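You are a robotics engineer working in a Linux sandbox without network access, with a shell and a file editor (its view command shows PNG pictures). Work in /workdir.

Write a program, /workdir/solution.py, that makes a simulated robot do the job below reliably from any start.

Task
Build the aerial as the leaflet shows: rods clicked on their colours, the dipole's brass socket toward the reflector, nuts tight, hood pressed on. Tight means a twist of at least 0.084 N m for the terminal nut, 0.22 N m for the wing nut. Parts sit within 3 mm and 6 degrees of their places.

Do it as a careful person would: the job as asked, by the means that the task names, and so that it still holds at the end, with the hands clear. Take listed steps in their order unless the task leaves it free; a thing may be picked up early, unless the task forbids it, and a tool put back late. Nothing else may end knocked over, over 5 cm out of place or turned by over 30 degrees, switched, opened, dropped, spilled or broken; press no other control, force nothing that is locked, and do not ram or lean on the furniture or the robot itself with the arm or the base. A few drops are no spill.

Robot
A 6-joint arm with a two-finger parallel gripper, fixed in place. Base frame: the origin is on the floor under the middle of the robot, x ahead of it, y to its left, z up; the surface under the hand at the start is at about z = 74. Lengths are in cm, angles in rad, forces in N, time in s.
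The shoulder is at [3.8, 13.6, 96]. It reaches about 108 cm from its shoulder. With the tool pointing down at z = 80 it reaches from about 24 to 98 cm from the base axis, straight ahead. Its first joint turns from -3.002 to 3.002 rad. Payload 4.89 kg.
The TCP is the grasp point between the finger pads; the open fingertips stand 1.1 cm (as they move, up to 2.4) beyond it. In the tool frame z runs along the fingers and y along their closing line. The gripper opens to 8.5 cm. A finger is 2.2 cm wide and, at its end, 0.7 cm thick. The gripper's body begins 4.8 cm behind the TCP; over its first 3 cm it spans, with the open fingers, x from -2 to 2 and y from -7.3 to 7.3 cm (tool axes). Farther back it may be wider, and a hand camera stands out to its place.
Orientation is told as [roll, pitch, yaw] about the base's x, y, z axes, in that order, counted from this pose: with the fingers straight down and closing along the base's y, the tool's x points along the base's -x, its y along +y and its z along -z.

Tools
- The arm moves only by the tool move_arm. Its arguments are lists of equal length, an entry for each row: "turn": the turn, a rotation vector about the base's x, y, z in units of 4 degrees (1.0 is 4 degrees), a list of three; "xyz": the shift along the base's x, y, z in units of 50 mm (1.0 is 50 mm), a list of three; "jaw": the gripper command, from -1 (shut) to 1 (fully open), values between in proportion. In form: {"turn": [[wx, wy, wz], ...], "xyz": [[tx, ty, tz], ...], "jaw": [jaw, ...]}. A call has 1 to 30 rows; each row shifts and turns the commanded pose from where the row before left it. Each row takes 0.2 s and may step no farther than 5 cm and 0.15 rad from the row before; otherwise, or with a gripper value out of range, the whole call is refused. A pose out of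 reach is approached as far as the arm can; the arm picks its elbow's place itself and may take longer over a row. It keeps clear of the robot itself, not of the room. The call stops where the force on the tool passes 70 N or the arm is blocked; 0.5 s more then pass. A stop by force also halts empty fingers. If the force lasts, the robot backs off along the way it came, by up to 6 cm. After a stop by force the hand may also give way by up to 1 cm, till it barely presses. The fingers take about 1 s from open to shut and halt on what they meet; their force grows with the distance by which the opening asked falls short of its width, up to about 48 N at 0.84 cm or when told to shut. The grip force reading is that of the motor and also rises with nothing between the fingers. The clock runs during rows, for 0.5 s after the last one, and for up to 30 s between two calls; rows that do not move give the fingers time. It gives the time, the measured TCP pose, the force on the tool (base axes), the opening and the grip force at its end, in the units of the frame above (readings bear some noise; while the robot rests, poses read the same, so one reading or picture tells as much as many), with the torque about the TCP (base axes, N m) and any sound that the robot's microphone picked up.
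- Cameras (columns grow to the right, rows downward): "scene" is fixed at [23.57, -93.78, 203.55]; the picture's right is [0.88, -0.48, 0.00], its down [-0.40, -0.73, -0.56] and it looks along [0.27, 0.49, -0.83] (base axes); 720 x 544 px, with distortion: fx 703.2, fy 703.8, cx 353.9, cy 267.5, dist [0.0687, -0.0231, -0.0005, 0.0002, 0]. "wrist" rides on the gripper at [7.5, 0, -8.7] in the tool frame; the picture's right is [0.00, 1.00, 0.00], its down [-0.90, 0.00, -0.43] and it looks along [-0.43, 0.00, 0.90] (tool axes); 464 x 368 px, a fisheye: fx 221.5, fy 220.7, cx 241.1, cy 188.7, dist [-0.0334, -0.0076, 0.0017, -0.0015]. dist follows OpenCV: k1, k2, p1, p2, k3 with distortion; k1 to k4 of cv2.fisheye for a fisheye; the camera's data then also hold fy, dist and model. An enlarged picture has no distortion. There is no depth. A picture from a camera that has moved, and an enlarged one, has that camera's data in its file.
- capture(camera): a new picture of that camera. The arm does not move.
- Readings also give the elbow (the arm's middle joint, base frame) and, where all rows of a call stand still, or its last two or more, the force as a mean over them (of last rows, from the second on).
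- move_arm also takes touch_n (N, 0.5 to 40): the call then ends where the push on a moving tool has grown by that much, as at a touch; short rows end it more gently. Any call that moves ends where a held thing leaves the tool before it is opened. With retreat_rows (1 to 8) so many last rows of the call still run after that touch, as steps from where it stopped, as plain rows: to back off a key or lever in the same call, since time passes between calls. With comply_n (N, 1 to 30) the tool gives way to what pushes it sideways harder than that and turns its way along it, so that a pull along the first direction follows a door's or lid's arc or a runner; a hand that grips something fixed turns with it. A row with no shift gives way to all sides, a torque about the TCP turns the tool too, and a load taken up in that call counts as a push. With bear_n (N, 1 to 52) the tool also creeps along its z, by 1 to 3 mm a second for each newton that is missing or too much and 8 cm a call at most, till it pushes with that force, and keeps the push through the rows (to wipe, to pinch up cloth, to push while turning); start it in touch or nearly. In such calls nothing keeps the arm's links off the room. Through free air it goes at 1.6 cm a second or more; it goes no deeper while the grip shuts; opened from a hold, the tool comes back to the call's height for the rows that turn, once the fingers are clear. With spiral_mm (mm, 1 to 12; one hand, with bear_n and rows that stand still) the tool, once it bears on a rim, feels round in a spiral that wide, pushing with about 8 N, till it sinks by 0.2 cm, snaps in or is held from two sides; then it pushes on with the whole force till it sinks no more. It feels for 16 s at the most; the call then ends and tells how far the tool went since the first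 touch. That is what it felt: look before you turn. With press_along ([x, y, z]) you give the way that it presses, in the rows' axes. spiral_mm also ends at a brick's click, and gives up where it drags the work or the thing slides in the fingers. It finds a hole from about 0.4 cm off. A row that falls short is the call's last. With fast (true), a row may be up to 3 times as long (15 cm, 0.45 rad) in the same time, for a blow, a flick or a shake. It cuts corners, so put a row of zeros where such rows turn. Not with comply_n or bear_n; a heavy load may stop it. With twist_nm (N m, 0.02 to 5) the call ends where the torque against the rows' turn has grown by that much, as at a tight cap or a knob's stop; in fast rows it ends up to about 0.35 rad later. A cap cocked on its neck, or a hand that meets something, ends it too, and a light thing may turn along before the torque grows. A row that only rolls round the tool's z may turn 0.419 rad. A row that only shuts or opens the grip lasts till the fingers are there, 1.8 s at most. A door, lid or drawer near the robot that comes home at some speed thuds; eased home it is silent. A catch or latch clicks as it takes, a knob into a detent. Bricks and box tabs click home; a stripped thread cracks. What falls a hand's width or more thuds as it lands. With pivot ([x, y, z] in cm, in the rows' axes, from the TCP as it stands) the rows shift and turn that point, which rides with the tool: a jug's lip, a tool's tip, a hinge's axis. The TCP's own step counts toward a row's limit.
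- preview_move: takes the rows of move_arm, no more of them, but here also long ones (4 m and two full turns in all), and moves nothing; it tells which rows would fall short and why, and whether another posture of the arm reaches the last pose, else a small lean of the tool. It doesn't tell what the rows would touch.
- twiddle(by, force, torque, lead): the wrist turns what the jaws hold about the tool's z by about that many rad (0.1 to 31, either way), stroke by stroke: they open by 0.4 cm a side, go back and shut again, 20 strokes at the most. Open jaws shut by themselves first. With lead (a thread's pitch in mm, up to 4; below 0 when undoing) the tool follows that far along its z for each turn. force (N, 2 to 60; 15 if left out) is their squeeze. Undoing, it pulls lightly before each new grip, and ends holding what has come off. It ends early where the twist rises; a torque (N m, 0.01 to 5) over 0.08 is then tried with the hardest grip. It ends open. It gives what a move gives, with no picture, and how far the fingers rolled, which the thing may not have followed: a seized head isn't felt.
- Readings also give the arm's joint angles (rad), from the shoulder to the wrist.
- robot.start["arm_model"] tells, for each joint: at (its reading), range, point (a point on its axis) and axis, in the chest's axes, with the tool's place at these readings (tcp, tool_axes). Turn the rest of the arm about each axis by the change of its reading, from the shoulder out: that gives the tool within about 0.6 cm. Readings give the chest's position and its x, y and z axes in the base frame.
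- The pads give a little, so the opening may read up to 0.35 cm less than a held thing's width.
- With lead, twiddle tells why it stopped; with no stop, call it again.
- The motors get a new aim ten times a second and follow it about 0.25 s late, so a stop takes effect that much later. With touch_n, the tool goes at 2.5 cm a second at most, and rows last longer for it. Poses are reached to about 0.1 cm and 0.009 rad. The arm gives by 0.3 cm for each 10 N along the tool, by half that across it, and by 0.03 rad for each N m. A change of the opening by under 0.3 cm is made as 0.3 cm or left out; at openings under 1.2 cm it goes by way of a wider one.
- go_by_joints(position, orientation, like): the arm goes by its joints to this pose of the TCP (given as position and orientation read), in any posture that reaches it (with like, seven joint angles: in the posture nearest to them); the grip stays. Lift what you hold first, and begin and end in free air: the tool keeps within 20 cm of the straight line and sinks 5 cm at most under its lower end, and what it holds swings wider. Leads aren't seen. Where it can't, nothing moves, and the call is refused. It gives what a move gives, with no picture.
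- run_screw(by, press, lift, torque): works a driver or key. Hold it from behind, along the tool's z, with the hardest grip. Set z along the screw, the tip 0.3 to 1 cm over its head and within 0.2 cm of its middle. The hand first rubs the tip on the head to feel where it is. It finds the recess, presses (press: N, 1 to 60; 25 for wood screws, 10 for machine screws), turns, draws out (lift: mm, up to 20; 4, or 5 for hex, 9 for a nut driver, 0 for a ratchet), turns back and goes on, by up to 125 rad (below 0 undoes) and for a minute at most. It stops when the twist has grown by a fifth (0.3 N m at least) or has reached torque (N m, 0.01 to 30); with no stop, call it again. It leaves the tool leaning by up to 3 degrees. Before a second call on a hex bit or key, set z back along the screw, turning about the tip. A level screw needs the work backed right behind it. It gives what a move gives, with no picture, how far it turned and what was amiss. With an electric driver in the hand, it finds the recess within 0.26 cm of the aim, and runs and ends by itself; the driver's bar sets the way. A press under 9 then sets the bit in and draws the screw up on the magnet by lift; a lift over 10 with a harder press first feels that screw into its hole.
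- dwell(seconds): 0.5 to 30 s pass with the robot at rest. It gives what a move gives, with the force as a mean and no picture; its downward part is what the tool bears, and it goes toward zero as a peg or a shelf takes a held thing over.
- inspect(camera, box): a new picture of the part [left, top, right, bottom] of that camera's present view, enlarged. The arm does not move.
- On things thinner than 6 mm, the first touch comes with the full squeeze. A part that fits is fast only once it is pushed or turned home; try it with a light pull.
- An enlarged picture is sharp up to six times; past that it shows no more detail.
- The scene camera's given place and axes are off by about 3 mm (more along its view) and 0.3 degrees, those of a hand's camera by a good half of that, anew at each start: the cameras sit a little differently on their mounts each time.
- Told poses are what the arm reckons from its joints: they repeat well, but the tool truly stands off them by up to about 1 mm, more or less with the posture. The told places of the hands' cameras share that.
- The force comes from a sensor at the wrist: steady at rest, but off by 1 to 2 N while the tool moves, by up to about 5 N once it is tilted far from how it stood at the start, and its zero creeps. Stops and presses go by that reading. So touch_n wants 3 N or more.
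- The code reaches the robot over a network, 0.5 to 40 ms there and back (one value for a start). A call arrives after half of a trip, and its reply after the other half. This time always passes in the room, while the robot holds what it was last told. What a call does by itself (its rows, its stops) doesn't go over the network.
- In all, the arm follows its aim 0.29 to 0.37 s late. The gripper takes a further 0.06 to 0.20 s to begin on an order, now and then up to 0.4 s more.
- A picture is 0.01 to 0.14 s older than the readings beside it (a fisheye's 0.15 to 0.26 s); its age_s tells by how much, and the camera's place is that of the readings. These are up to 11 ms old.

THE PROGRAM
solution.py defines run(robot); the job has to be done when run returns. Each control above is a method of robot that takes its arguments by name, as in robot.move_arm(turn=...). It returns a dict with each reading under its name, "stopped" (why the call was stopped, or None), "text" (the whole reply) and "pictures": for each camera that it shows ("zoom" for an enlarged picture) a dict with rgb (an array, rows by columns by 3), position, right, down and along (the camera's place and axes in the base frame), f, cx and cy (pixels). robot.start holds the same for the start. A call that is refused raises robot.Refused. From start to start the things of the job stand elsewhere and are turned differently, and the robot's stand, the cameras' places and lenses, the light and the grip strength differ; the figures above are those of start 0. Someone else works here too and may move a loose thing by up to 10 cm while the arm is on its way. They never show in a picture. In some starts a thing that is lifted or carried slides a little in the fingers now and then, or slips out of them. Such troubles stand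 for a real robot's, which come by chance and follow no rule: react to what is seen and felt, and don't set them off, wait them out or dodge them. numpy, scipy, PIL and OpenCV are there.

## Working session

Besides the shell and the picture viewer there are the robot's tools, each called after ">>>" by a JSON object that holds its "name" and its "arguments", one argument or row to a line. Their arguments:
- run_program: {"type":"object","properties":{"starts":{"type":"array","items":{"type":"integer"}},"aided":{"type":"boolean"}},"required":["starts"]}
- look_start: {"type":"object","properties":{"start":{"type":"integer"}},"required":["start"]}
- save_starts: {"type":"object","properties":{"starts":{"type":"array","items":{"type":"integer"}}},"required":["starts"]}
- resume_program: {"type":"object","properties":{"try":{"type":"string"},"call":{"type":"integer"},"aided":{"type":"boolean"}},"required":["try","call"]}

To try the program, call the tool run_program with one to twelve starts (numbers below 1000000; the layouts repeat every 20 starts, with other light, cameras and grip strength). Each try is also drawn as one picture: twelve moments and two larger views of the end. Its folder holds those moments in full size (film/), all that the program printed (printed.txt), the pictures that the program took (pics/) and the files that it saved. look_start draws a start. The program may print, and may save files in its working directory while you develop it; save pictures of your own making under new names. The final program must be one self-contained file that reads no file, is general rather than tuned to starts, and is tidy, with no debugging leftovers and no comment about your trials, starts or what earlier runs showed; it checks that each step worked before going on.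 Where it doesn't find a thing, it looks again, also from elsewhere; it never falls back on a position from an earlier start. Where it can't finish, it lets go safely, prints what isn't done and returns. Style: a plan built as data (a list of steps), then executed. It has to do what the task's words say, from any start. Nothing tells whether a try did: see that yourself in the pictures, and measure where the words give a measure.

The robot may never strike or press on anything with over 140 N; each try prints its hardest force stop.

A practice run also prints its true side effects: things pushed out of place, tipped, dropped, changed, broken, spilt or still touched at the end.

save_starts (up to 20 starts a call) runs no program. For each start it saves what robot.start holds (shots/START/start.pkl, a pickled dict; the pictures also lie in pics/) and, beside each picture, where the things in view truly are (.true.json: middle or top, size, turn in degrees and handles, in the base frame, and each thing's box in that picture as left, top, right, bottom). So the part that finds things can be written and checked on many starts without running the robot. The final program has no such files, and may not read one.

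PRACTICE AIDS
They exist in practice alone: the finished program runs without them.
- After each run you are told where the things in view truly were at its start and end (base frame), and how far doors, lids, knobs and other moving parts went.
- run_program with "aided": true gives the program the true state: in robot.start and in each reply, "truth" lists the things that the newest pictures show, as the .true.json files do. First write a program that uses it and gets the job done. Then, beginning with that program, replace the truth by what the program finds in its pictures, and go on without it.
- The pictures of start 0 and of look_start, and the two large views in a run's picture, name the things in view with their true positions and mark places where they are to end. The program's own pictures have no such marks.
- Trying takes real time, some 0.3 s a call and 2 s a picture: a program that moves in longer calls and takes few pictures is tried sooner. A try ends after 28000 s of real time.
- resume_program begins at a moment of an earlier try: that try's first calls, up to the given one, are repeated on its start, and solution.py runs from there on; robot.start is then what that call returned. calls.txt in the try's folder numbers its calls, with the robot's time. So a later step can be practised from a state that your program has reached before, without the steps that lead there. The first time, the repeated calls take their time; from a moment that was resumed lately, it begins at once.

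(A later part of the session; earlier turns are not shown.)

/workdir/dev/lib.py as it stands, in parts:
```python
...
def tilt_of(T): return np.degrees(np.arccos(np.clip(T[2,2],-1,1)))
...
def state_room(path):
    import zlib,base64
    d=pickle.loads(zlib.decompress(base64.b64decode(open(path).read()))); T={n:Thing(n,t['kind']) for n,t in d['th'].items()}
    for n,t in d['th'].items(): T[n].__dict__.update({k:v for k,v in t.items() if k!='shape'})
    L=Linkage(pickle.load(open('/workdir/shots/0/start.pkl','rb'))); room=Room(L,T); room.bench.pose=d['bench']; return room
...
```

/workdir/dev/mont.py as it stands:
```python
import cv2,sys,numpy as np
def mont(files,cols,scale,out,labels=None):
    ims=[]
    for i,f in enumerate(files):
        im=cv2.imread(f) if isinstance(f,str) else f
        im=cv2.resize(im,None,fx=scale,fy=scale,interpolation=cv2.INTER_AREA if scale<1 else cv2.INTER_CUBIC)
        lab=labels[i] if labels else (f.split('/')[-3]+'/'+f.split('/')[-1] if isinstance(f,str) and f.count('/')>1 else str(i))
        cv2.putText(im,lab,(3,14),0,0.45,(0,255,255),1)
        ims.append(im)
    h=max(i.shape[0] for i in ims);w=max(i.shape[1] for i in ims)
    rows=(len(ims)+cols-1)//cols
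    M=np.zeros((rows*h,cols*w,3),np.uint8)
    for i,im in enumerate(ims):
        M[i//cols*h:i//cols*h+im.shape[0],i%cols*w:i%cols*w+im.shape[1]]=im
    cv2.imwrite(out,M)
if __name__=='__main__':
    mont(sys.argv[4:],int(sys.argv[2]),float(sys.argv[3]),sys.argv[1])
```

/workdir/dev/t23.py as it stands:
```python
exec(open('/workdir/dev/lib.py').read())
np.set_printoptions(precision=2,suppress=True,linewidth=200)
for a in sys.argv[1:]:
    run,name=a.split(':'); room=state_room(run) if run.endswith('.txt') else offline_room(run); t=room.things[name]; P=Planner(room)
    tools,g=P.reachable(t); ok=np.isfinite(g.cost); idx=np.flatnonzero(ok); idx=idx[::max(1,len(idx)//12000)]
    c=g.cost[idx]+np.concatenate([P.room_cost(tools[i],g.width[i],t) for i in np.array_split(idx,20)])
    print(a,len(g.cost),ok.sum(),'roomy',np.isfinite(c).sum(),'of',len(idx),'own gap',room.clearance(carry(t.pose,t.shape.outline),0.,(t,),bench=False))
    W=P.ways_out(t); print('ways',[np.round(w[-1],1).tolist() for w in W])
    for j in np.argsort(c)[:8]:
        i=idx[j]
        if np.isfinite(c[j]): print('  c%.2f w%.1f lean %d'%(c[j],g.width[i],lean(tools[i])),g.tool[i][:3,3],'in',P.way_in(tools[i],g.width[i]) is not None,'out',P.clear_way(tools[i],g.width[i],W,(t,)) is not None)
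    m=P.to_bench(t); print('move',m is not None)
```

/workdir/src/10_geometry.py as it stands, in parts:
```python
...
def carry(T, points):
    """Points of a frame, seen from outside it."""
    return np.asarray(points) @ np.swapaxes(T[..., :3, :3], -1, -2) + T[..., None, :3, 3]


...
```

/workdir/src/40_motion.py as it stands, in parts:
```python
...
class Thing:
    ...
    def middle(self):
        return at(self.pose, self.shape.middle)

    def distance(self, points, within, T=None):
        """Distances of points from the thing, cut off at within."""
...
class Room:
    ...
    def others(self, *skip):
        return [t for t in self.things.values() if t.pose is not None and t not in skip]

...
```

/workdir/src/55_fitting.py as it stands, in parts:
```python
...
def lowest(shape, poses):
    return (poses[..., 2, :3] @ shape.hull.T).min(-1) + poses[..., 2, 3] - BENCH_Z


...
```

```bash
cd /workdir; cat dev/lib.py; cat dev/harness.py; cat dev/full.py; cat dev/mk.sh; ls runs/042_start74 runs/042_start76; cat runs/042_start74/printed.txt | tail -20
```

```text
import os; os.environ["OMP_NUM_THREADS"]=os.environ["OPENBLAS_NUM_THREADS"]="1"
import glob,pickle,json,time,sys,os
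sys.path.insert(0,'/workdir/dev')
exec(''.join(open(f).read()+'\n\n' for f in sorted(glob.glob('/workdir/src/*.py'))))
from mont import mont
import meas
def loadset(run):
    d=pickle.load(open(run+'/meta.pkl','rb')); F=sorted(glob.glob(run+'/pics/*zoom.png'),key=lambda f:int(os.path.basename(f).split('_')[0]))
    d['views']=[View(meas.load(f),m['tool'],m['opening']) for f,m in zip(F,d['meta'])]
    for v,m in zip(d['views'],d['meta']): v.tag=m['tag']
    px=np.concatenate([v.small.reshape(-1,3)[::7] for v in d['views'] if v.tag=='survey' or v.tag[0]=='wide']).astype(float)
    L=np.log(px+4); a=L[:,1]-L[:,0]; b=L[:,1]-L[:,2]; m=(a>.22)&(b>-.02)&(a+2*b>.4)&(a<.7)
    d['gains']=BENCH_GREEN/np.median(px[m],0)
    for v in d['views']: v.adjust(pose(),d['gains'])
    return d
def draw(v,things,scale=1,known=()):
    im=cv2.resize(v.rgb[...,::-1].copy(),None,fx=scale,fy=scale,interpolation=cv2.INTER_CUBIC)
    im=(255*(im/255.)**.75).astype(np.uint8)
    for t in things:
        if t.pose is None: continue
        dep=v.expect([k for k in list(things)+list(known) if k is not t and k.pose is not None])[0].ravel()
        P,n,w=contour(t.shape,t.pose,v,dep)
        for p,ww in zip(v.project(P)[0],w): cv2.circle(im,tuple(int(x) for x in (p+.5)*scale-.5+.5),1 if scale>1 else 0,(255,0,255) if ww>.3 else (255,255,0),-1)
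    return im
NAMES={'reflector bar':'reflector','balun board':'balun','wing nut':'wing nut','folded dipole':'dipole','terminal nut':'nut','weather hood':'hood','narrow board':'board','short batten':'short batten','long batten':'long batten','leaflet':'leaflet'}
def kind_of(t):
    if t['name']=='director rod': return {round(l,1):c+' rod' for c,l in ROD_LENGTHS.items()}[t['size'][1]]
    return NAMES.get(t['name'])
def tilt_of(T): return np.degrees(np.arccos(np.clip(T[2,2],-1,1)))
ORDER=['jig','leaflet','board','long batten','short batten','dipole']+[c+' rod' for c in ROD_LENGTHS]+['reflector','hood','balun','nut','nut','wing nut']
def surveyed(run,quiet=True):
    d=loadset(run); V=[v for v in d['views'] if v.tag=='survey']; n=int(run.split('start')[1])%20
    B=Thing('bench'); B.pose=bench_in([pickle.load(open(f'/workdir/shots/{n}/start.pkl','rb'))['pictures']['scene']]+[v.picture for v in V])
    dice=np.random.default_rng(0); known=[B]
    allowed=lambda P:(BENCH_HALF-np.abs(carry(inv(B.pose),P)[...,:2])).min(-1)>0
    for k in ORDER:
        t0=time.time(); th=Thing(k); S=Search(th,V,known,dice); T=S.run(allowed)
        if T is None: print(k,'none'); continue
        th.pose=T; q=S.quality(T); known.append(th)
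        tr=sorted([t for t in d['truth'] if kind_of(t)==k],key=lambda t:np.linalg.norm(t['centre']-th.middle())); th.truth=tr[0] if tr else None
        bad=tr and (np.linalg.norm(th.middle()-tr[0]['centre'])>.7+(k=='leaflet') or abs(tilt_of(T)-tr[0]['tilt'])>15)
        if bad or not quiet: print('%-13s q %.2f seen %.1f tilt %3.0f lift %.1f t %.1f'%(k,*q,tilt_of(T),lowest(th.shape,T),time.time()-t0),(th.middle()-tr[0]['centre']).round(1) if tr else th.middle().round(1),tr[0]['tilt'] if tr else '')
    d['known']=known; return d
def fitted(run):
    d=loadset(run); f=pickle.load(open(run+'/fit.pkl','rb')); d['known']=[]; d['C']=f['C']
    for k,T,tr in f['known']:
        th=Thing(k); th.pose=T; th.truth=tr; d['known'].append(th)
    for v in d['views']: v.adjust(f['C'],d['gains'])
    return d
def asmeas(v): return dict(position=v.eye,right=v.camera[:3,0],down=v.camera[:3,1],along=v.camera[:3,2],f=v.f,cx=v.centre[0],cy=v.centre[1],bgr=v.rgb[...,::-1].copy())
def closeups(d,name,which='tight',k=0):
    i=[i for i,t in enumerate(d['parts']) if kind_of(t)==name][k]
    return [v for v in d['views'] if v.tag==(which,i)],d['parts'][i]
def load2(run):
    d=pickle.load(open(run+'/meta2.pkl','rb')); F=sorted(glob.glob(run+'/pics/*zoom.png'),key=lambda f:int(os.path.basename(f).split('_')[0]))
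    d['views']=[View(meas.load(f),m['tool'],m['opening']) for f,m in zip(F,d['meta'])]
    for v,m in zip(d['views'],d['meta']): v.tag=m['tag']; v.adjust(d['C'],d['gains'])
    d['B']=Thing('bench'); d['B'].pose=d['bench']; d['things']={}
    for n,T in d['poses'].items():
        th=Thing(n,'nut' if n.startswith('nut') else n); th.pose=T; d['things'][n]=th
    return d
def truth_of(d,th,T=None):
    T=th.pose if T is None else T
    tr=[t for t in d['truth'] if kind_of(t)==th.kind]
    if not tr or T is None: return None
    return min(tr,key=lambda t:np.linalg.norm(t['centre']-at(T,th.shape.middle)))
def offline_eyes(d):
    room=Room(None,{n:Thing(n,'nut' if n.startswith('nut') else n) for n in d['poses']}); room.bench.pose=d['bench']
    E=Eyes.__new__(Eyes); E.room=room; E.dice=np.random.default_rng(1); E.gains=d['gains']; E.correction=d['C']; return E
def offline_room(run):
    d=pickle.load(open(run+'/meta2.pkl','rb')); G=pickle.load(open(run+'/gt.pkl','rb'))
    st=pickle.load(open('/workdir/shots/%d/start.pkl'%(int(run.split('start')[1])%20),'rb'))
    N={'nut 1':'first nut','nut 2':'second nut'}
    room=Room(Linkage(st),{N.get(n,n):Thing(N.get(n,n),'nut' if n in N else n) for n in G}); room.bench.pose=d['bench']
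    for n,T in G.items(): room.things[N.get(n,n)].pose=T
    return room
def lean(T): return np.degrees(np.arccos(-T[2,2].clip(-1,1)))
def state_room(path):
    import zlib,base64
    d=pickle.loads(zlib.decompress(base64.b64decode(open(path).read()))); T={n:Thing(n,t['kind']) for n,t in d['th'].items()}
    for n,t in d['th'].items(): T[n].__dict__.update({k:v for k,v in t.items() if k!='shape'})
    L=Linkage(pickle.load(open('/workdir/shots/0/start.pkl','rb'))); room=Room(L,T); room.bench.pose=d['bench']; return room
def zooms(run):
    F=sorted(glob.glob(run+'/pics/*zoom.png'),key=lambda f:int(f.split('/')[-1].split('_')[0]))
    return dict(zip([int(l.split()[0]) for l in open(run+'/calls.txt') if l.split()[-1]=='inspect'][-len(F):],F))
def state_of(path):
    import zlib,base64
    return pickle.loads(zlib.decompress(base64.b64decode(open(path).read())))
def replay(run,state):
    """offline Eyes of a saved state, and a function that gives the views of a range of calls"""
    d=state_of(run+'/state_%s.txt'%state if '/' not in state else state); room=state_room(run+'/state_%s.txt'%state if '/' not in state else state)
    E=Eyes.__new__(Eyes); E.__dict__.update(d['e'],room=room); D=zooms(run)
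    def views(a,b=None,opening=8.53):
        out=[]
        for n in D:
            if a<=n<=(b or a):
                p=meas.load(D[n]); v=View(p,camera_of(p)@inv(E.mount),opening); v.adjust(E.correction,E.gains); v.n=n; out.append(v)
        return out
    return E,room.things,views
def show(ims,cols=3,out='/workdir/tmp/m1.png'):
    while len(ims)%cols: ims=ims+[0*ims[0]]
    cv2.imwrite(out,np.vstack([np.hstack(ims[i:i+cols]) for i in range(0,len(ims),cols)]))
def events(run):
    out=[]
    with open(run+'/events.pkl','rb') as f:
        while True:
            try: out.append(pickle.load(f))
            except EOFError: break
    D=zooms(run)
    for e in out: e['files']=[D.get(n) for n,_,_ in e['shots']]; e['n']=e['shots'][0][0] if e['shots'] else -1; e['run']=run
    return out
LINK=Linkage(pickle.load(open('/workdir/shots/0/start.pkl','rb')))
def stage(e,when='poses'):
    """offline eyes, things and views of a recorded event"""
    TH={n:Thing(n,'nut' if n in('first nut','second nut') else n) for n in e[when]}
    for n,t in TH.items(): t.pose=e[when][n]; t.built=n in e['built']
    room=Room(LINK,TH); room.bench.pose=e['bench']
    E=Eyes.__new__(Eyes); E.room=room; E.dice=np.random.default_rng(1); E.gains=e['gains']; E.correction=e['C']; V=[]
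    for f,(n,tool,op) in zip(e['files'],e['shots']):
        v=View(meas.load(f),tool,op); v.adjust(e['C'],e['gains']); v.n=n; V.append(v)
    return E,TH,V
def true_of(e,t,T):
    c=[x for x in e['truth'] if 'size' in x and kind_of(x)==t.kind]
    return min(c,key=lambda x:np.linalg.norm(at(T,t.shape.middle)-x['centre'])) if c else None


# ======================= development harness (not part of the solution)
import pickle,base64,zlib,time,traceback
def f2(x,n=2): return '['+' '.join('%.*f'%(n,v) for v in np.ravel(x))+']'
def lean(T): return np.degrees(np.arccos(np.clip(-T[2,2],-1,1)))
def tilt_of(T): return np.degrees(np.arccos(np.clip(T[2,2],-1,1)))
LOG=open('log.txt','w')
def log(*a): print('%4d'%ROBOT.n,*a,file=LOG,flush=True)
def say(*a): log(*a); print('%4d'%ROBOT.n,*a)
class Spy:
    def __init__(s,robot,n=0): s.r=robot; s.n=n; s.start=robot.start; s.Refused=robot.Refused; s.truth=[]; s.ops=s.op=[]
    def __getattr__(s,name):
        f=getattr(s.r,name)
        def call(**k):
            r=f(**k); s.n+=1; s.ops=(s.ops+[r.get('opening')])[-4:]; s.op=s.ops; s.truth=r.get('truth') or s.truth
            o={a:b for a,b in k.items() if a not in('turn','xyz','jaw','camera','box')}
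            t=r.get('text',''); extra=[l for l in t.split('\n') if any(w in l.lower() for w in('heard','sound','click','thud','crack','stopp','rolled','sank','sink','spiral','first touch','reach'))]
            if name!='inspect' and (o and o!={'touch_n':5} and 'twist_nm' not in o and name!='dwell' or r.get('stopped') or extra) and 'position' in r:
                log('   ',name,o,len(k.get('jaw',[])),'p',f2(r['position']),'F',f2(r['wrist_force'],1),'M',f2(r['moment']),'op',r['opening'],(r.get('stopped') or '').split(';')[0].replace('the force on the tool changed by as much as was asked','touch'),' | '.join(e for e in extra if not e.startswith('stopped'))[:400])
            return r
        return call
def trace(cls,name,show):
    f=getattr(cls,name)
    def g(s,*a,**k):
        pre=show(s,*a) if show else None
        r=f(s,*a,**k)
        if pre: pre(r)
        return r
    setattr(cls,name,g)
def rel(A,B,axes=np.eye(3),c=(0,0,0)): return f2((at(A,c)-at(B,c))@axes)+f2(np.degrees(rotvec(A[:3,:3]@B[:3,:3].T))@axes,1)
NAMES={'reflector bar':'reflector','balun board':'balun','wing nut':'wing nut','folded dipole':'dipole','terminal nut':'nut','weather hood':'hood'}
def vs(t,T):
    c=[x for x in ROBOT.truth if 'size' in x and (NAMES.get(x['name'])==t.kind or x['name']=='director rod' and t.kind.endswith('rod') and abs(x['size'][1]-ROD_LENGTHS[t.kind[:-4]])<.1)]
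    if not c or T is None: return ''
    m=at(T,t.shape.middle); x=min(c,key=lambda x:np.linalg.norm(m-x['centre'])); return 'ERR %s tilt %d/%d'%(f2(m-x['centre']),round(tilt_of(T)),x['tilt'])
trace(Eyes,'study',lambda s,t,*a:lambda r:log('study',t.name,r,*(() if t.pose is None else (f2(t.middle(),1),'tilt %d lift %.2f'%(tilt_of(t.pose),lowest(t.shape,t.pose)),vs(t,t.pose)))))
trace(Eyes,'identify',lambda s,*a:lambda r:log('identify missing',[n for n,t in s.room.things.items() if t.pose is None]))
trace(Eyes,'in_hand',lambda s,t,H:lambda r:log('  in_hand',t.name,'near',rel(s.last[0],s.arm.tool@H,s.arm.tool[:3,:3],t.shape.middle),'%.2f'%s.last[1],'far',rel(s.last[2],s.arm.tool@H,s.arm.tool[:3,:3],t.shape.middle),'%.2f'%s.last[3],vs(t,s.arm.tool@r)))
trace(Hands,'pick',lambda s,t,m:(log('pick',t.name,'w%.2f lean %d/%d'%(m.width,lean(m.way_in[1]),lean(m.target@inv(m.hold))),'hold',f2(at(m.hold,t.shape.middle)),'out',f2((m.way_out[-1]-m.way_in[1])[:3,3],1),'to',f2(m.target[:3,3],1),'tilt %d'%tilt_of(m.target)),lambda r:log('  gripped',s.arm.gripped))[1])
trace(Builder,'stroke',lambda s,n,c,b:lambda r:log('  stroke',n.name,f2(s.arm.tool[:3,3]-c),f2(s.arm.force,1),len(r)-3,f2(r[-6:])))
trace(Builder,'bring',lambda s,p:lambda r:log('  brought',p.name,f2(s.offset(r))))
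trace(Eyes,'still_there',lambda s,p:lambda r:r or log('  still_there',p.name,r))
EVENTS,SHOTS=[],[]
trace(Eyes,'view',lambda s,*a:lambda r:SHOTS.append((ROBOT.n,r.tool,r.opening)))
def record(name):
    def show(s,*a):
        e=dict(what=name,name=a[0].name if a and isinstance(a[0],Thing) else None,arg=a[1:],poses={n:t.pose for n,t in s.room.things.items()},built=[n for n,t in s.room.things.items() if t.built]); k=len(SHOTS)
        def post(r):
            e.update(shots=SHOTS[k:],result=r,after={n:t.pose for n,t in s.room.things.items()},truth=ROBOT.truth,C=s.correction,gains=s.gains,bench=s.room.bench.pose,tool=s.arm.tool); EVENTS.append(e)
            with open('events.pkl','ab') as f: pickle.dump(e,f)
        return post
    trace(Eyes,name,show)
for _n in ('study','in_hand','still_there','survey'): record(_n)
_init=Setback.__init__
Setback.__init__=lambda s,*a:(say('SETBACK',*a,'op',ROBOT.op),_init(s,*a))[1]
def save(B,name):
    keep=B.arm.robot; B.arm.robot=B.eyes.robot=None
    th={n:dict(t.__dict__,shape=None) for n,t in B.things.items()}; a=dict(B.arm.__dict__,room=None,load=B.arm.load and (B.arm.load.thing.name,B.arm.load.hold),reply={k:v for k,v in B.arm.reply.items() if k!='pictures'})
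    e=dict(B.eyes.__dict__,arm=None,room=None); e['lens']=dict(e['lens'],rgb=np.zeros(e['lens']['rgb'].shape,np.uint8))
    open('state_%s.txt'%name.replace(' ','_'),'wb').write(base64.b64encode(zlib.compress(pickle.dumps(dict(th=th,a=a,e=e,link=B.room.linkage.__dict__,bench=B.room.bench.pose,n=ROBOT.n,own={k:v for k,v in B.__dict__.items() if k not in('things','room','arm','eyes','planner','hands')})))))
    B.arm.robot=B.eyes.robot=keep
def restore(robot,blob):
    d=pickle.loads(zlib.decompress(base64.b64decode(blob))); B=Builder.__new__(Builder); robot.n=d['n']; B.__dict__.update(d['own'])
    B.things={n:Thing(n,t['kind']) for n,t in d['th'].items()}
    for n,t in d['th'].items(): B.things[n].__dict__.update({k:v for k,v in t.items() if k!='shape'})
    L=Linkage.__new__(Linkage); L.__dict__.update(d['link']); B.room=Room(L,B.things); B.room.bench.pose=d['bench']
    B.arm=Arm.__new__(Arm); B.arm.heard=''; B.arm.__dict__.update(d['a'],robot=robot,room=B.room); l=B.arm.load; B.arm.load=l and Load(B.things[l[0]],l[1])
    B.eyes=Eyes.__new__(Eyes); B.eyes.__dict__.update(d['e'],robot=robot,arm=B.arm,room=B.room)
    B.planner=Planner(B.room); B.hands=Hands(B.arm,B.eyes,B.planner); return B
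def run(robot):
    global ROBOT
    ROBOT=Spy(robot); B=restore(ROBOT,STATE) if STATE else Builder(ROBOT)
    script(B)
def retry(B,f,*a):
    for k in range(4):
        try: B.hands.free(); return f(*a)
        except Setback: pass
    raise RuntimeError('gave up')
def height(B,seat): return (B.arm.tool@B.arm.load.hold-seat)[:3,3]
def snap(B,p,r=3): B.eyes.view(p,r)
def script(B):
    t0=time.process_time()
    for i,(action,name) in enumerate(PLAN_OF_WORK):
        if i<getattr(B,'step',0): continue
        ok=attempt(ROBOT,B,action,name); B.step=i+1; save(B,'%02d'%i); log('=== done',ok,action.__name__,name,'t',B.arm.reply.get('t'),'cpu %d'%(time.process_time()-t0))
        if not ok: say('FAILED',action.__name__,name); return
    say('BUILT')
#!/bin/bash
# mk.sh script.py [state file]: builds a development solution.py; prints the call to resume from
cd /workdir; cat src/*.py dev/harness.py $1 > solution.py
if [ -n "$2" ]; then echo "STATE='$(cat $2)'" >> solution.py; python3 -c "
import pickle,zlib,base64;print('resume at call',pickle.loads(zlib.decompress(base64.b64decode(open('$2').read())))['n'])"; else echo "STATE=None" >> solution.py; fi
python3 -m py_compile solution.py
runs/042_start74:
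calls.txt
events.pkl
film
film.png
log.txt
pics
printed.txt
solution.py
state_00.txt
state_01.txt
state_02.txt
state_03.txt

runs/042_start76:
calls.txt
events.pkl
film
film.png
log.txt
pics
printed.txt
solution.py
state_00.txt
state_01.txt
state_02.txt
state_03.txt
state_04.txt
state_05.txt
state_06.txt
state_07.txt
state_08.txt
state_09.txt
state_10.txt
state_11.txt
state_12.txt
state_13.txt
 153 SETBACK the wing nut has moved op [None, 4.72, 4.72, None]
screw_on, wing nut: the wing nut has moved
 171 SETBACK there is no way to grip the wing nut op [None, 8.51, None, None]
screw_on, wing nut: there is no way to grip the wing nut
 180 SETBACK there is no way to grip the wing nut op [None, 8.51, None, None]
screw_on, wing nut: there is no way to grip the wing nut
 189 SETBACK there is no way to grip the wing nut op [None, 8.51, None, None]
screw_on, wing nut: there is no way to grip the wing nut
 198 SETBACK there is no way to grip the wing nut op [None, 8.51, None, None]
screw_on, wing nut: there is no way to grip the wing nut
 207 SETBACK there is no way to grip the wing nut op [None, 8.51, None, None]
screw_on, wing nut: there is no way to grip the wing nut
 216 SETBACK there is no way to grip the wing nut op [None, 8.51, None, None]
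screw_on, wing nut: there is no way to grip the wing nut
 225 SETBACK there is no way to grip the wing nut op [None, 8.51, None, None]
screw_on, wing nut: there is no way to grip the wing nut
 225 FAILED screw_on wing nut
```

```bash
cd /workdir; cat src/10_geometry.py; cat src/60_eyes.py
```

```text
"""Builds the aerial of the leaflet from parts that lie scattered on the bench.

Lengths are in cm, angles in rad, forces in N. A pose is a 4 x 4 matrix in the robot's base frame.
"""
import bisect
import copy
import functools
import itertools
from collections import namedtuple

import cv2
import numpy as np
from scipy.ndimage import gaussian_filter, maximum_filter1d
from scipy.spatial import ConvexHull
from scipy.spatial.distance import cdist
from scipy.spatial.transform import Rotation

# ---------------------------------------------------------------- geometry

X, Y, Z = np.eye(3)
TOOL_DOWN = np.diag([-1.0, 1.0, -1.0])
BENCH_Z = 74.0


def unit(v):
    v = np.asarray(v, float)
    return v / np.maximum(np.linalg.norm(v, axis=-1, keepdims=True), 1e-9)


def rot(vector):
    return Rotation.from_rotvec(np.asarray(vector, float)).as_matrix()


def rotvec(matrix):
    return Rotation.from_matrix(matrix).as_rotvec()


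def pose(place=(0, 0, 0), axes=np.eye(3)):
    """A pose, or a stack of poses, from places and axes."""
    place, axes = np.asarray(place, float), np.asarray(axes, float)
    T = np.zeros(np.broadcast_shapes(place.shape[:-1], axes.shape[:-2]) + (4, 4))
    T[..., :3, :3], T[..., :3, 3], T[..., 3, 3] = axes, place, 1.0
    return T


def inv(T):
    back = np.swapaxes(T[..., :3, :3], -1, -2)
    return pose(-(back @ T[..., :3, 3:])[..., 0], back)


def carry(T, points):
    """Points of a frame, seen from outside it."""
    return np.asarray(points) @ np.swapaxes(T[..., :3, :3], -1, -2) + T[..., None, :3, 3]


def at(T, point):
    return T[..., :3, :3] @ np.asarray(point, float) + T[..., :3, 3]


def shifted(T, step):
    return pose(T[..., :3, 3] + step, T[..., :3, :3])


def turned(T, vector, centre):
    R = rot(vector)
    return pose((R @ (T[..., :3, 3] - centre)[..., None])[..., 0] + centre, R @ T[..., :3, :3])


def swing_onto(a, b):
    """The smallest turn that takes direction a to direction b, as a rotation vector."""
    normal = np.cross(a, b)
    return unit(normal) * np.arctan2(np.linalg.norm(normal, axis=-1), np.sum(a * b, -1))[..., None]


def gap(A, B):
    """Distance and angle between two poses."""
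    return np.linalg.norm(A[:3, 3] - B[:3, 3]), np.linalg.norm(rotvec(B[:3, :3] @ A[:3, :3].T))


def stride(A, B):
    """About how far the hand moves between poses, its turn included."""
    return np.linalg.norm((A - B)[..., :3, :] * [12, 12, 12, 1], axis=(-2, -1))


def line(A, B, step, swing):
    """Evenly spaced poses after A, up to B."""
    distance, angle = gap(A, B)
    n = int(max(1, np.ceil(distance / step - 1e-6), np.ceil(angle / swing - 1e-6)))
    share = np.arange(1, n + 1)[:, None] / n
    return pose(A[:3, 3] + share * (B[:3, 3] - A[:3, 3]), rot(share * rotvec(B[:3, :3] @ A[:3, :3].T)) @ A[:3, :3])


def wrap(angle):
    return (angle + np.pi) % (2 * np.pi) - np.pi


# ---------------------------------------------------------------- looking

PLAN_AXIS = np.arange(-170.0, 171.0)
PLAN = np.stack([*np.meshgrid(PLAN_AXIS, PLAN_AXIS), np.full((len(PLAN_AXIS),) * 2, BENCH_Z)], -1)


def greenish(rgb):
    shades = np.log(rgb + 4.0)
    over_red, over_blue = shades[..., 1] - shades[..., 0], shades[..., 1] - shades[..., 2]
    return (over_red > 0.2) & (over_red < 0.75) & (over_blue > -0.03) & (over_red + 2 * over_blue > 0.38) & (rgb[..., 1] > 35)


def green_plan(picture):
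    """A picture as a plan of the bench's level: 1 where it shows green, below 0 where it doesn't, 0 outside it."""
    local = carry(inv(camera_of(picture)), PLAN)
    flat = local[..., :2] / np.maximum(local[..., 2:], 1e-3)
    square = np.minimum(np.square(flat).sum(-1, keepdims=True), 1.5)
    stretch = 1 + np.polyval([*picture.get("dist", (0, 0))[1::-1], 0], square)
    pixels = np.clip(flat * stretch * picture["f"] + [picture["cx"], picture["cy"]], -9, 9999)
    green = greenish(cv2.GaussianBlur(picture["rgb"], (0, 0), 1.2)).astype(np.float32)
    return cv2.remap(1.4 * green - 0.4, pixels.astype(np.float32), None, cv2.INTER_LINEAR)


def bench_in(pictures):
    """The bench's pose, with y pointing away from the robot; None if too little of it shows."""
    plans = np.array([green_plan(picture) for picture in pictures])
    plan = np.where(plans.max(0) > 0, plans.max(0), plans.min(0))
    best, found = 0.4, None
    for axes in rot(np.radians(np.arange(-180.0, 0))[:, None] * Z):
        places = PLAN @ axes.T
        askew = cv2.remap(plan, (places[..., :2] - PLAN_AXIS[0]).astype(np.float32), None, cv2.INTER_LINEAR)
        cover = cv2.blur(askew, tuple(int(n) for n in 2 * BENCH_HALF), borderType=cv2.BORDER_CONSTANT)
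        if cover.max() > best:
            best, found = cover.max(), pose(places.reshape(-1, 3)[cover.argmax()], axes)
    if found is not None and inv(found)[1, 3] > 0:
        found = found @ pose(axes=rot(np.pi * Z))
    return found


SIGHTS = unit([(-0.09, 0.45, 1), (-0.58, 0, 1), (-0.09, -0.45, 1)])
SURVEY_FLOOR = 102.5
FOUND = 0.2
LEVEL = (0.5, 0.5, 0.005, 0.001, 0.001, 0.05)
FLUSH = (0.5, 0.5, 0.002, 0.001, 0.001, 0.1)
NUDGED = (0.1, 0.1, 0.005, 0.003, 0.003, 0.01)
PINCHED = (0.02, 0.05, 0.002, 0.0005, 0.002, 0.0005)
SLID = (0.1, 0.05, 0.1, 0.0005, 0.05, 0.0005)
LOOSE = (0.3, 0.3, 0.3, 0.15, 0.15, 0.15)


class Eyes:
    """Finds things with the wrist camera and keeps their poses in the room up to date."""

    def __init__(self, robot, arm, room):
        self.robot, self.arm, self.room = robot, arm, room
        self.lens = robot.start["pictures"]["wrist"]
        self.mount = inv(arm.tool) @ camera_of(self.lens)
        self.correction, self.gains = pose(), np.ones(3)
        self.dice = np.random.default_rng(1)

    def known(self, *skip):
        return [self.room.bench] + self.room.others(*skip)

    def view(self, target, radius):
        """An enlarged picture of what lies within a radius of the target."""
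        local = at(inv(self.arm.tool @ self.mount), target)
        angle = np.arctan2(np.hypot(*local[:2]), local[2])
        angle *= 1 + np.polyval([*self.lens["dist"][::-1], 0], angle ** 2)
        half = np.clip(self.lens["f"] * np.arctan(radius / np.linalg.norm(local)), 39, 130)
        middle = np.array([self.lens["cx"], self.lens["cy"]]) + self.lens["f"] * angle * unit(local[:2])
        middle = np.clip(middle, half, np.array(self.lens["rgb"].shape[1::-1]) - half)
        reply = self.robot.inspect(camera="wrist", box=np.r_[middle - half, middle + half].tolist())
        view = View(reply["pictures"]["zoom"], self.arm.tool, self.arm.opening)
        view.adjust(self.correction, self.gains)
        return view

    def stances(self, target, sights, yaws, tilts, distances):
        """Sets of tool poses, each set with one orientation, that have the target in these sights; and how awkward each is."""
        outward = target - self.room.linkage.base
        yaw, tilt, distance = np.array(list(itertools.product(yaws, np.radians(tilts), distances))).T[..., None]
        azimuth = np.arctan2(outward[1], outward[0])
        axes = rot(azimuth * Z) @ rot(-tilt * Y) @ rot(yaw * Z) @ TOOL_DOWN
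        places = target - (distance[..., None] * sights + self.mount[:3, 3]) @ np.swapaxes(axes, 1, 2)
        return pose(places, axes[:, None]), (0.1 * np.abs(yaw - yaws[0]) + 0.4 * np.abs(tilt) + 0.6 * np.log(distance))[:, 0]

    def find_bench(self):
        picture = self.robot.start["pictures"]["scene"]
        for _ in range(3):
            self.room.bench.pose = bench_in([picture])
            if self.room.bench.pose is not None:
                return picture
            inward = unit((self.room.linkage.base - self.arm.aim[:3, 3]) * [1, 1, 0])
            self.arm.move(shifted(self.arm.aim, 5 * inward + 8 * Z), rest=2)
            picture = self.robot.capture(camera="scene")["pictures"]["scene"]
        raise Setback("the bench is not to be seen")

    def overview(self, yaw):
        """Views of the whole bench, taken from above everything on it."""
        targets = [(x, -18, 0) for x in np.linspace(-50, 50, 5)] + [(x, 14, 0) for x in np.linspace(50, -50, 5)]
        targets = carry(self.room.bench.pose, targets)
        first = np.linalg.norm(targets - self.arm.aim[:3, 3], axis=1).argmin()
        views, balls = [], hand_balls(FULL_OPENING)
        self.arm.spread()
        self.arm.travel(self.room.raised(self.arm.aim, SURVEY_FLOOR - BENCH_Z, FULL_OPENING, None))
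        for target in np.roll(targets, -first, 0):
            tools, costs = self.stances(target, unit([(-0.14, 0, 1)]), [yaw, 0.0], range(-20, 50, 10), (42, 48, 56))
            tools = tools[:, 0]
            high = (carry(tools, balls[:, :3])[..., 2] - balls[:, 3]).min(-1) > SURVEY_FLOOR
            costs[~high | (self.room.gap(tools, FULL_OPENING) < 2.5)] = np.inf
            if np.isfinite(costs.min()):
                self.arm.travel(tools[costs.argmin()])
                views.append(self.view(target, 26))
        return views

    def begin(self):
        """Finds the bench, the light and the things; returns the views that show them."""
        scene = self.find_bench()
        views = self.overview(0.0)
        refined = bench_in([scene] + [view.picture for view in views])
        self.room.bench.pose = self.room.bench.pose if refined is None else refined
        pixels = np.concatenate([view.small[self.room.inland(view.floor()) > 2] for view in views])
        self.gains = BENCH_GREEN / np.median(pixels[greenish(pixels)], 0)
        for view in views:
            view.adjust(self.correction, self.gains)
        self.identify(views)
        return views

    def survey(self):
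        """Looks over the whole bench again, with the camera turned another way."""
        self.identify(self.overview(self.dice.uniform(-1.2, 1.2)))

    def search(self, thing, views):
        return Search(thing, views, self.known(thing), self.dice)

    def gone(self, thing, views):
        quality, seen = self.search(thing, views).quality(thing.pose)
        return seen > 0.6 and quality < 0

    def identify(self, views):
        """Seeks each thing that has no pose yet or is no longer where it was; doubtful finds get a second search."""
        loose = [t for t in self.room.things.values() if not t.built]
        for thing in [t for t in loose if t.pose is not None and self.gone(t, views)]:
            thing.pose = None
        sought = [t for t in loose if t.pose is None]
        for _ in range(2):
            doubtful = []
            for thing in sought:
                search = self.search(thing, views)
                guesses, thing.pose = thing.guesses(), None
                T = search.run(lambda places: self.room.may_hold(thing, places) & thing.possible(places), guesses)
                quality, seen = (0, 0) if T is None else search.quality(T)
                if quality > FOUND and seen > 0.4:
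                    thing.pose = self.aligned(thing, T, views) if thing.kind in FLAT else T
                doubtful += [thing] * int(quality < 0.5)
            sought = doubtful
        for thing in [t for t in sought if t.pose is None]:
            thing.missed.clear()

    def aligned(self, thing, T, views):
        """Draws the pose of a flat thing onto its edges. The leaflet's print misleads, so it is tried from several places."""
        if thing.kind == "leaflet":
            fits = [fit_edges(thing.shape, T @ pose(step * Y), views, self.known(), LEVEL, 1.5) for step in np.arange(-4.5, 2, 1.5)]
            T = max(fits, key=lambda fit: fit[1])[0]
        return fit_edges(thing.shape, T, views, self.known(), LEVEL, 0.8)[0]

    def calibrate(self, earlier):
        """Sees the jig from several sides, which gives its pose and how the camera sits; then corrects the earlier views."""
        jig, views = self.room.things["jig"], []
        for yaw, x in ((-1.6, 14.0), (0.0, 2.0), (1.6, 8.0)):
            target = at(jig.pose, (x, 0, BOOM_TOP))
            tools, costs = self.stances(target, SIGHTS, [yaw, 0.7 * yaw, 0.4 * yaw], (0, 15, 30), (19, 24))
            costs[self.room.gap(tools, FULL_OPENING).min(-1) < 2.5] = np.inf
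            for tool in tools[costs.argmin()] if np.isfinite(costs.min()) else []:
                self.arm.travel(tool)
                views += [self.view(target, 10), self.view(target, 5)]
        self.correction = fit_mount(jig, views, self.known(jig), self.gains)
        for view in earlier:
            view.adjust(self.correction, self.gains)
        for thing in self.room.others(jig):
            freedom = LEVEL if thing.kind in FLAT else LOOSE
            thing.pose = fit_edges(thing.shape, thing.pose, earlier, self.known(thing), freedom, 0.6)[0]

    def viewpoints(self, thing, yaw):
        """Three tool poses from which as much as may be of a thing shows; None if the hand can't get near."""
        target, shape = thing.middle(), thing.shape
        yaws = wrap(yaw + np.radians([0, 45, -45, 90, -90, 135, -135]))
        tools, costs = self.stances(target, SIGHTS, yaws, (0, 15, 30, 45), (21, 26, 33))
        marks = carry(thing.pose, shape.skin[self.dice.permutation(len(shape.skin))[:50], :3]) + 0.2 * Z
        near = [t for t in self.room.others(thing) if t.distance(target[None], 20)[0] < 20]
        best, chosen = np.inf, None
        for i in np.argsort(costs):
            if costs[i] < best and self.room.gap(tools[i], FULL_OPENING).min() > 2.2:
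                hidden = [np.any([t.shape.hides(carry(inv(t.pose), marks), at(inv(t.pose), eye)) for t in near], 0)
                          for eye in at(tools[i], self.mount[:3, 3])]
                best, chosen = min((best, chosen), (costs[i] + 1.5 * np.mean(hidden), i), key=lambda pair: pair[0])
        return None if chosen is None else tools[chosen]

    def follow(self, things, views):
        """Seeks near by those of the things that the views show to have moved."""
        for thing in [t for t in things if not t.built and t.pose is not None and self.gone(t, views)]:
            search, before = self.search(thing, views), thing.middle()
            T = search.run(lambda places: np.linalg.norm(places - before, axis=-1) < 14 + thing.shape.radius)
            thing.pose = T if T is not None and search.quality(T)[0] > FOUND + 0.1 else None

    def study(self, thing, yaw=0.0):
        """Measures a thing's pose from close by; tells whether it was there to be measured."""
        before, wide, close = thing.middle(), [], []
        self.arm.spread()
        tools = self.viewpoints(thing, yaw)
        if tools is None:
            return thing.lose()
        for tool in tools if gap(self.arm.aim, tools[0])[0] < gap(self.arm.aim, tools[-1])[0] else tools[::-1]:
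            self.arm.travel(tool)
            wide.append(self.view(before, max(11, thing.shape.radius + 2)))
            close.append(self.view(before, min(thing.shape.radius + 1.6, 4.8)))
        self.follow([thing] + self.room.others(thing), wide)
        if thing.pose is None or np.linalg.norm(thing.middle() - before) > 1.5:
            return False
        views = close + wide if thing.shape.radius > 4 else close
        search = self.search(thing, views)
        T = search.run(lambda places: np.linalg.norm(places - before, axis=-1) < 3 + 0.3 * thing.shape.radius, [thing.pose], 4000)
        T, edges = self.settled(thing, *fit_edges(thing.shape, T, views, self.known(thing), LOOSE), views)
        thing.pose = self.right_way_round(thing, T, search, close)
        if search.quality(thing.pose)[0] + edges < 0.55 or edges < 0.25:
            return thing.lose()
        return np.linalg.norm(thing.middle() - before) < 1.5

    def settled(self, thing, T, edges, views):
        """The pose laid flat on the bench, where that fits the edges about as well and clashes with nothing."""
        upward = T[:3, :3] @ max(rests_of(thing.kind)[:, 2], key=lambda up: up @ T[2, :3])
        swing = swing_onto(upward, Z)
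        flat = laid(thing.shape, at(T, thing.shape.middle), rot(swing) @ T[:3, :3])
        flat, share = fit_edges(thing.shape, flat, views, self.known(thing), FLUSH, 0.2 + 1.5 * np.linalg.norm(swing))
        free = self.room.clearance(carry(flat, thing.shape.outline), 0.0, (thing,), bench=False) > -0.1
        return (flat, share) if free and share > 0.85 * edges else (T, edges)

    def locate(self, thing):
        """Measures a thing's pose, seeking it over the whole bench if need be."""
        for attempt in range(6):
            if thing.pose is None:
                self.survey()
            if thing.pose is not None and self.study(thing, self.dice.uniform(-1.5, 1.5) * (attempt > 1)):
                return
        raise Setback("the %s is not to be found" % thing.name)

    def still_there(self, thing):
        """Whether a picture of what lies before the fingers agrees with a thing's pose."""
        views = [self.view(self.focus(thing, thing.pose), min(thing.shape.radius + 1.5, 5))]
        T, edges = fit_edges(thing.shape, thing.pose, views, self.known(thing), NUDGED, 0.4, views[0].camera[:3, :3])
        quality, seen = self.search(thing, views).quality(T)
        moved = np.linalg.norm(at(T, thing.shape.middle) - thing.middle())
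        return seen < 0.15 or (quality + edges > 0.2 and edges > 0.2 and moved < 0.35)

    def in_hand(self, thing, hold):
        """How a thing sits in the fingers: as supposed but for a small sideways error, unless it has clearly slid."""
        tool, shape, known = self.arm.tool, thing.shape, self.known(thing)
        views = [self.view(self.focus(thing, tool @ hold), min(shape.radius + 1.5, 5))]
        near, share = fit_edges(shape, tool @ hold, views, known, PINCHED, 0.15, tool[:3, :3])
        far, better = max((fit_edges(shape, tool @ hold, views, known, SLID, reach, tool[:3, :3]) for reach in (0.5, 1.2)),
                          key=lambda fit: fit[1])
        self.last = near, share, far, better
        return inv(tool) @ (far if better > share + 0.22 else near)

    def focus(self, thing, T):
        """The point of a thing's length that is nearest to the fingers."""
        along = at(inv(T), self.arm.tool[:3, 3])[1]
        return at(T, thing.shape.middle + Y * np.clip(along, *both(max(thing.shape.high[1] - 4, 0))))

    @staticmethod
    def right_way_round(thing, T, search, views):
        """Tells apart the poses of a thing that have almost the same outline."""
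        if thing.kind == "dipole":
            twins = np.array([T, T @ pose(axes=rot(np.pi * Z))])
            return twins[search.weigh(twins)[0].argmax()]
        if thing.kind == "nut":
            T = turned(T, np.pi * T[:3, 0], at(T, thing.shape.middle)) if knurl_lead(T, views) < 0 else T
            level = unit(np.cross(Z, T[:3, 2])) if abs(T[2, 2]) < 0.95 else T[:3, 1]
            return pose(T[:3, 3], np.c_[np.cross(level, T[:3, 2]), level, T[:3, 2]])
        return T
```

```bash
cd /workdir; timeout 200 python3 dev/t23.py "runs/042_start74/state_03.txt:wing nut"; cat > dev/t44.py <<'E'
exec(open('/workdir/dev/lib.py').read())
np.set_printoptions(precision=2,suppress=True,linewidth=200)
room=state_room(sys.argv[1]); t=room.things[sys.argv[2]]
print(t.pose, 'lowest',lowest(t.shape,t.pose))
for o in room.others(t):
    print(o.name,o.middle(),'tilt %d'%tilt_of(o.pose),'d %.2f'%o.distance(carry(t.pose,t.shape.outline),50).min(), o.built)
E
timeout 100 python3 dev/t44.py runs/042_start74/state_03.txt "wing nut"; grep -n "" runs/042_start74/log.txt | sed -n '1,200p' | cut -c1-170 | grep -v "move_arm" | tail -40
```

```text
[[ 0.06  0.02  1.   59.02]
 [-0.96 -0.29  0.06 10.83]
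 [ 0.29 -0.96  0.01 74.62]
 [ 0.    0.    0.    1.  ]] lowest -0.07451356700190104
jig [57.43 36.29 77.9 ] tilt 0 d 12.07 True
leaflet [79.56 57.75 87.31] tilt 0 d 37.75 False
board [92.14  6.98 74.39] tilt 0 d 20.43 False
long batten [34.97 67.18 75.19] tilt 0 d 49.27 False
short batten [75.51 11.34 75.2 ] tilt 0 d 8.91 False
dipole [68.73  5.79 76.44] tilt 49 d 6.04 False
red rod [38.15 63.99 76.8 ] tilt 0 d 50.00 False
orange rod [37.45 33.8  75.  ] tilt 91 d 22.12 False
yellow rod [15.48 53.67 75.5 ] tilt 0 d 50.00 False
green rod [37.46 75.07 75.12] tilt 91 d 50.00 False
blue rod [21.93 68.98 75.11] tilt 87 d 50.00 False
reflector [44.93 48.75 79.8 ] tilt 0 d 35.51 True
hood [103.88  10.19  75.91] tilt 11 d 39.63 False
balun [77.85 -8.97 74.68] tilt 8 d 23.25 False
first nut [81.15 32.08 74.66] tilt 90 d 27.38 False
second nut [66.03 25.12 75.22] tilt 90 d 12.67 False
2:  57 study wing nut True [51.7 15.0 74.7] tilt 90 lift -0.00 ERR [0.05 -0.06 -0.04] tilt 90/90
3:  66 study first nut True [81.2 32.1 74.7] tilt 90 lift 0.04 ERR [0.05 -0.12 0.06] tilt 90/90
4:  75 study second nut True [66.0 25.1 75.2] tilt 90 lift 0.58 ERR [0.03 -0.08 0.02] tilt 91/90
5:  75 === done True find jig t 98.1 cpu 30
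6:  84 study yellow rod True [47.0 54.1 75.0] tilt 89 lift 0.00 ERR [0.08 -0.03 0.00] tilt 90/90
7:  84 pick yellow rod w2.52 lean 39/49 hold [-0.95 -0.00 2.31] out [0.0 -0.0 3.0] to [15.5 53.7 75.2] tilt 0
8:  90   gripped 2.56
9:  92   in_hand yellow rod near [0.03 -0.11 0.00][0.0 -0.0 -0.0] 0.80 far [0.04 -0.11 -0.01][0.0 -0.1 -0.0] 0.81 ERR [0.04 -0.05 -0.04] tilt 0/0
11:  97 === done True make_room reflector t 130.8 cpu 33
12: 106 study reflector True [57.4 30.6 75.5] tilt 7 lift -0.01 ERR [0.07 -0.06 -0.03] tilt 8/8
13: 106 pick reflector w1.80 lean 7/15 hold [9.67 0.00 4.92] out [10.9 3.1 1.0] to [26.1 47.3 75.2] tilt 0
14: 112   gripped 1.79
15: 114   in_hand reflector near [0.02 0.03 0.00][-0.0 0.1 0.0] 0.73 far [-0.00 0.03 0.03][-0.0 0.4 0.0] 0.81 ERR [0.00 -0.02 0.00] tilt 0/1
17: 128 study reflector True [26.0 47.2 75.0] tilt 0 lift 0.00 ERR [0.03 -0.06 0.00] tilt 0/0
18: 128 pick reflector w1.80 lean 0/0 hold [-2.52 0.00 2.33] out [0.0 -0.0 3.0] to [44.9 48.8 80.0] tilt 0
19: 134   gripped 1.79
20: 136   in_hand reflector near [-0.03 -0.08 -0.00][-0.0 0.0 0.0] 0.58 far [-0.09 -0.08 0.05][-0.0 1.2 0.0] 0.72 ERR [0.00 -0.03 0.03] tilt 0/0
21: 138   brought reflector [0.02 0.00 0.01]
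22: 141 === done True lay_on reflector t 208.8 cpu 54
23: 150 study wing nut True [51.7 15.0 74.7] tilt 90 lift 0.00 ERR [0.05 -0.06 -0.03] tilt 90/90
24: 150 pick wing nut w3.70 lean 10/51 hold [0.19 0.00 1.91] out [0.0 -0.0 3.0] to [55.4 13.5 74.3] tilt 28
25: 153   still_there wing nut False
26: 153 SETBACK the wing nut has moved op [None, 4.72, 4.72, None]
27: 162 study wing nut False [59.8 10.8 74.7] tilt 89 lift 0.00 ERR [0.01 -0.16 -0.02] tilt 90/90
28: 171 study wing nut True [59.8 10.9 74.6] tilt 89 lift -0.05 ERR [0.05 -0.13 -0.05] tilt 90/90
29: 171 SETBACK there is no way to grip the wing nut op [None, 8.51, None, None]
30: 180 study wing nut True [59.9 10.9 74.6] tilt 89 lift -0.08 ERR [0.08 -0.11 -0.08] tilt 89/90
31: 180 SETBACK there is no way to grip the wing nut op [None, 8.51, None, None]
32: 189 study wing nut True [59.9 10.9 74.6] tilt 89 lift -0.06 ERR [0.07 -0.12 -0.06] tilt 89/90
33: 189 SETBACK there is no way to grip the wing nut op [None, 8.51, None, None]
34: 198 study wing nut True [59.9 10.9 74.6] tilt 89 lift -0.08 ERR [0.07 -0.10 -0.09] tilt 90/90
35: 198 SETBACK there is no way to grip the wing nut op [None, 8.51, None, None]
36: 207 study wing nut True [59.9 10.9 74.6] tilt 89 lift -0.09 ERR [0.07 -0.10 -0.09] tilt 89/90
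37: 207 SETBACK there is no way to grip the wing nut op [None, 8.51, None, None]
38: 216 study wing nut True [59.9 10.9 74.6] tilt 89 lift -0.09 ERR [0.06 -0.12 -0.09] tilt 89/90
39: 216 SETBACK there is no way to grip the wing nut op [None, 8.51, None, None]
40: 225 study wing nut True [59.9 10.9 74.6] tilt 89 lift -0.07 ERR [0.06 -0.12 -0.08] tilt 90/90
41: 225 SETBACK there is no way to grip the wing nut op [None, 8.51, None, None]
42: 225 === done False screw_on wing nut t 267.0 cpu 63
43: 225 FAILED screw_on wing nutTraceback (most recent call last):
  File "/workdir/dev/t23.py", line 6, in <module>
    c=g.cost[idx]+np.concatenate([P.room_cost(tools[i],g.width[i],t) for i in np.array_split(idx,20)])
                                  ~~~~~~~~~~~^^^^^^^^^^^^^^^^^^^^^^^
  File "<string>", line 1554, in room_cost
  File "<string>", line 640, in arm_gap
  File "<string>", line 622, in clearance
    return umr_maximum(a, axis, None, out, keepdims, initial, where)
ValueError: zero-size array to reduction operation maximum which has no identity
```

```bash
cd /workdir; grep -n "def rests_of" -A22 src/*.py | cut -c1-190; grep -n '"wing nut"' -A4 src/20_shapes.py | cut -c1-200; grep -n "def laid" -A8 src/*.py | cut -c1-200; cat dev/t43.py; cat dev/ed.py
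```

```text
src/55_fitting.py:7:def rests_of(kind):
src/55_fitting.py-8-    """The axes with which a kind of thing can lie on the bench; upright comes first."""
src/55_fitting.py-9-    sides = np.pi * np.array({"hood": [X / 2, Y / 2], "wing nut": [X / 2, X / 1.5]}.get(kind, [Y / 2]))
src/55_fitting.py-10-    return rot([0 * X] if kind in FLAT else [0 * X, *sides, *-sides, np.pi * Y])
src/55_fitting.py-11-
src/55_fitting.py-12-
src/55_fitting.py-13-def laid(shape, middles, axes, lifts=0.0):
src/55_fitting.py-14-    """Poses with these axes whose middles lie over these places, and whose lowest points are at the lifts."""
src/55_fitting.py-15-    places = middles - axes @ shape.middle
src/55_fitting.py-16-    places[..., 2] = BENCH_Z + np.asarray(lifts) - (axes[..., 2, :] @ shape.hull.T).min(-1)
src/55_fitting.py-17-    return pose(places, axes)
src/55_fitting.py-18-
src/55_fitting.py-19-
src/55_fitting.py-20-def lowest(shape, poses):
src/55_fitting.py-21-    return (poses[..., 2, :3] @ shape.hull.T).min(-1) + poses[..., 2, 3] - BENCH_Z
src/55_fitting.py-22-
src/55_fitting.py-23-
src/55_fitting.py-24-class Search:
src/55_fitting.py-25-    """Breeds poses of a thing till they explain the colours in some views."""
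src/55_fitting.py-26-
src/55_fitting.py-27-    def __init__(self, thing, views, known, dice):
src/55_fitting.py-28-        self.kind, self.shape, self.dice = thing.kind, thing.shape, dice
src/55_fitting.py-29-        self.evidence = [Evidence(view, self.shape, known) for view in views]
211:    "wing nut": Shape([tube("metal", (0, 0, 0), (0, 0, 0.8), 0.69)]
212-                      + [box("metal", both(0.57), both(0.18), both(0.6), 0.06, pose((s * 1.13, 0, 0.96), rot(s * 0.22 * Y)))
213-                         for s in both(1)], [rim((0, 0, 0.8), 0.31)], spacing=0.25),
214-    "dipole": dipole_shape(),
215-    "balun": Shape([box("circuit", both(1.2), both(2.9), (0, 0.16)), box("core", both(0.9), both(0.65), (0.16, 1.3), 0.25)],
--
223:SEATS = {"reflector": (STUD_X, 0, BOOM_TOP), "wing nut": (STUD_X, 0, 6.8), "dipole": (0, 0, BOOM_TOP), "balun": (0, 0, 8.0),
224-         "first nut": (0, -2.1, 8.16), "second nut": (0, 2.1, 8.16), "hood": (0, 0, 7.6),
225-         **{colour + " rod": (STATIONS[colour], 0, BOOM_TOP) for colour in ROD_LENGTHS}}
src/55_fitting.py:13:def laid(shape, middles, axes, lifts=0.0):
src/55_fitting.py-14-    """Poses with these axes whose middles lie over these places, and whose lowest points are at the lifts."""
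src/55_fitting.py-15-    places = middles - axes @ shape.middle
src/55_fitting.py-16-    places[..., 2] = BENCH_Z + np.asarray(lifts) - (axes[..., 2, :] @ shape.hull.T).min(-1)
src/55_fitting.py-17-    return pose(places, axes)
src/55_fitting.py-18-
src/55_fitting.py-19-
src/55_fitting.py-20-def lowest(shape, poses):
src/55_fitting.py-21-    return (poses[..., 2, :3] @ shape.hull.T).min(-1) + poses[..., 2, 3] - BENCH_Z
exec(open('/workdir/dev/lib.py').read())
ims=[]
for a in sys.argv[1:]:
    run,n=a.split(':'); e=[e for e in events('runs/'+run) if e['n']==int(n)][0]
    E,TH,V=stage(e,'poses'); t=TH[e['name']]; wide,close=V[::2],V[1::2]; before=t.middle(); tr=true_of(e,t,t.pose); print(a,t.name,before.round(2),tr and tr['centre'],'wide q',np.round(E.search(t,wide).quality(t.pose),2))
    views=close+wide if t.shape.radius>4 else close; S=E.search(t,views)
    T=S.run(lambda p:np.linalg.norm(p-before,axis=-1)<3+.3*t.shape.radius,[t.pose],4000); print('  search',at(T,t.shape.middle).round(2),round(tilt_of(T)),np.round(S.quality(T),2))
    T,ed=fit_edges(t.shape,T,views,E.known(t),LOOSE); print('  edges',at(T,t.shape.middle).round(2),round(tilt_of(T)),np.round(S.quality(T),2),ed)
    T,ed=E.settled(t,T,ed,views); print('  settled',at(T,t.shape.middle).round(2),round(tilt_of(T)),np.round(S.quality(T),2),ed); t.pose=T
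    ims+=[draw(v,[t]) for v in close]
show(ims,3)
import glob
def sub(old,new,count=1):
    hits=[f for f in sorted(glob.glob('/workdir/src/*.py')) if old in open(f).read()]
    assert len(hits)==1,(hits,old)
    s=open(hits[0]).read(); assert s.count(old)==count,(s.count(old),old)
    open(hits[0],'w').write(s.replace(old,new))
def between(start,end,new):
    hits=[f for f in sorted(glob.glob('/workdir/src/*.py')) if start in open(f).read()]
    assert len(hits)==1,(hits,start)
    s=open(hits[0]).read(); i=s.index(start); j=len(s) if end is None else s.index(end,i+1)
    open(hits[0],'w').write(s[:i]+new+s[j:])
```

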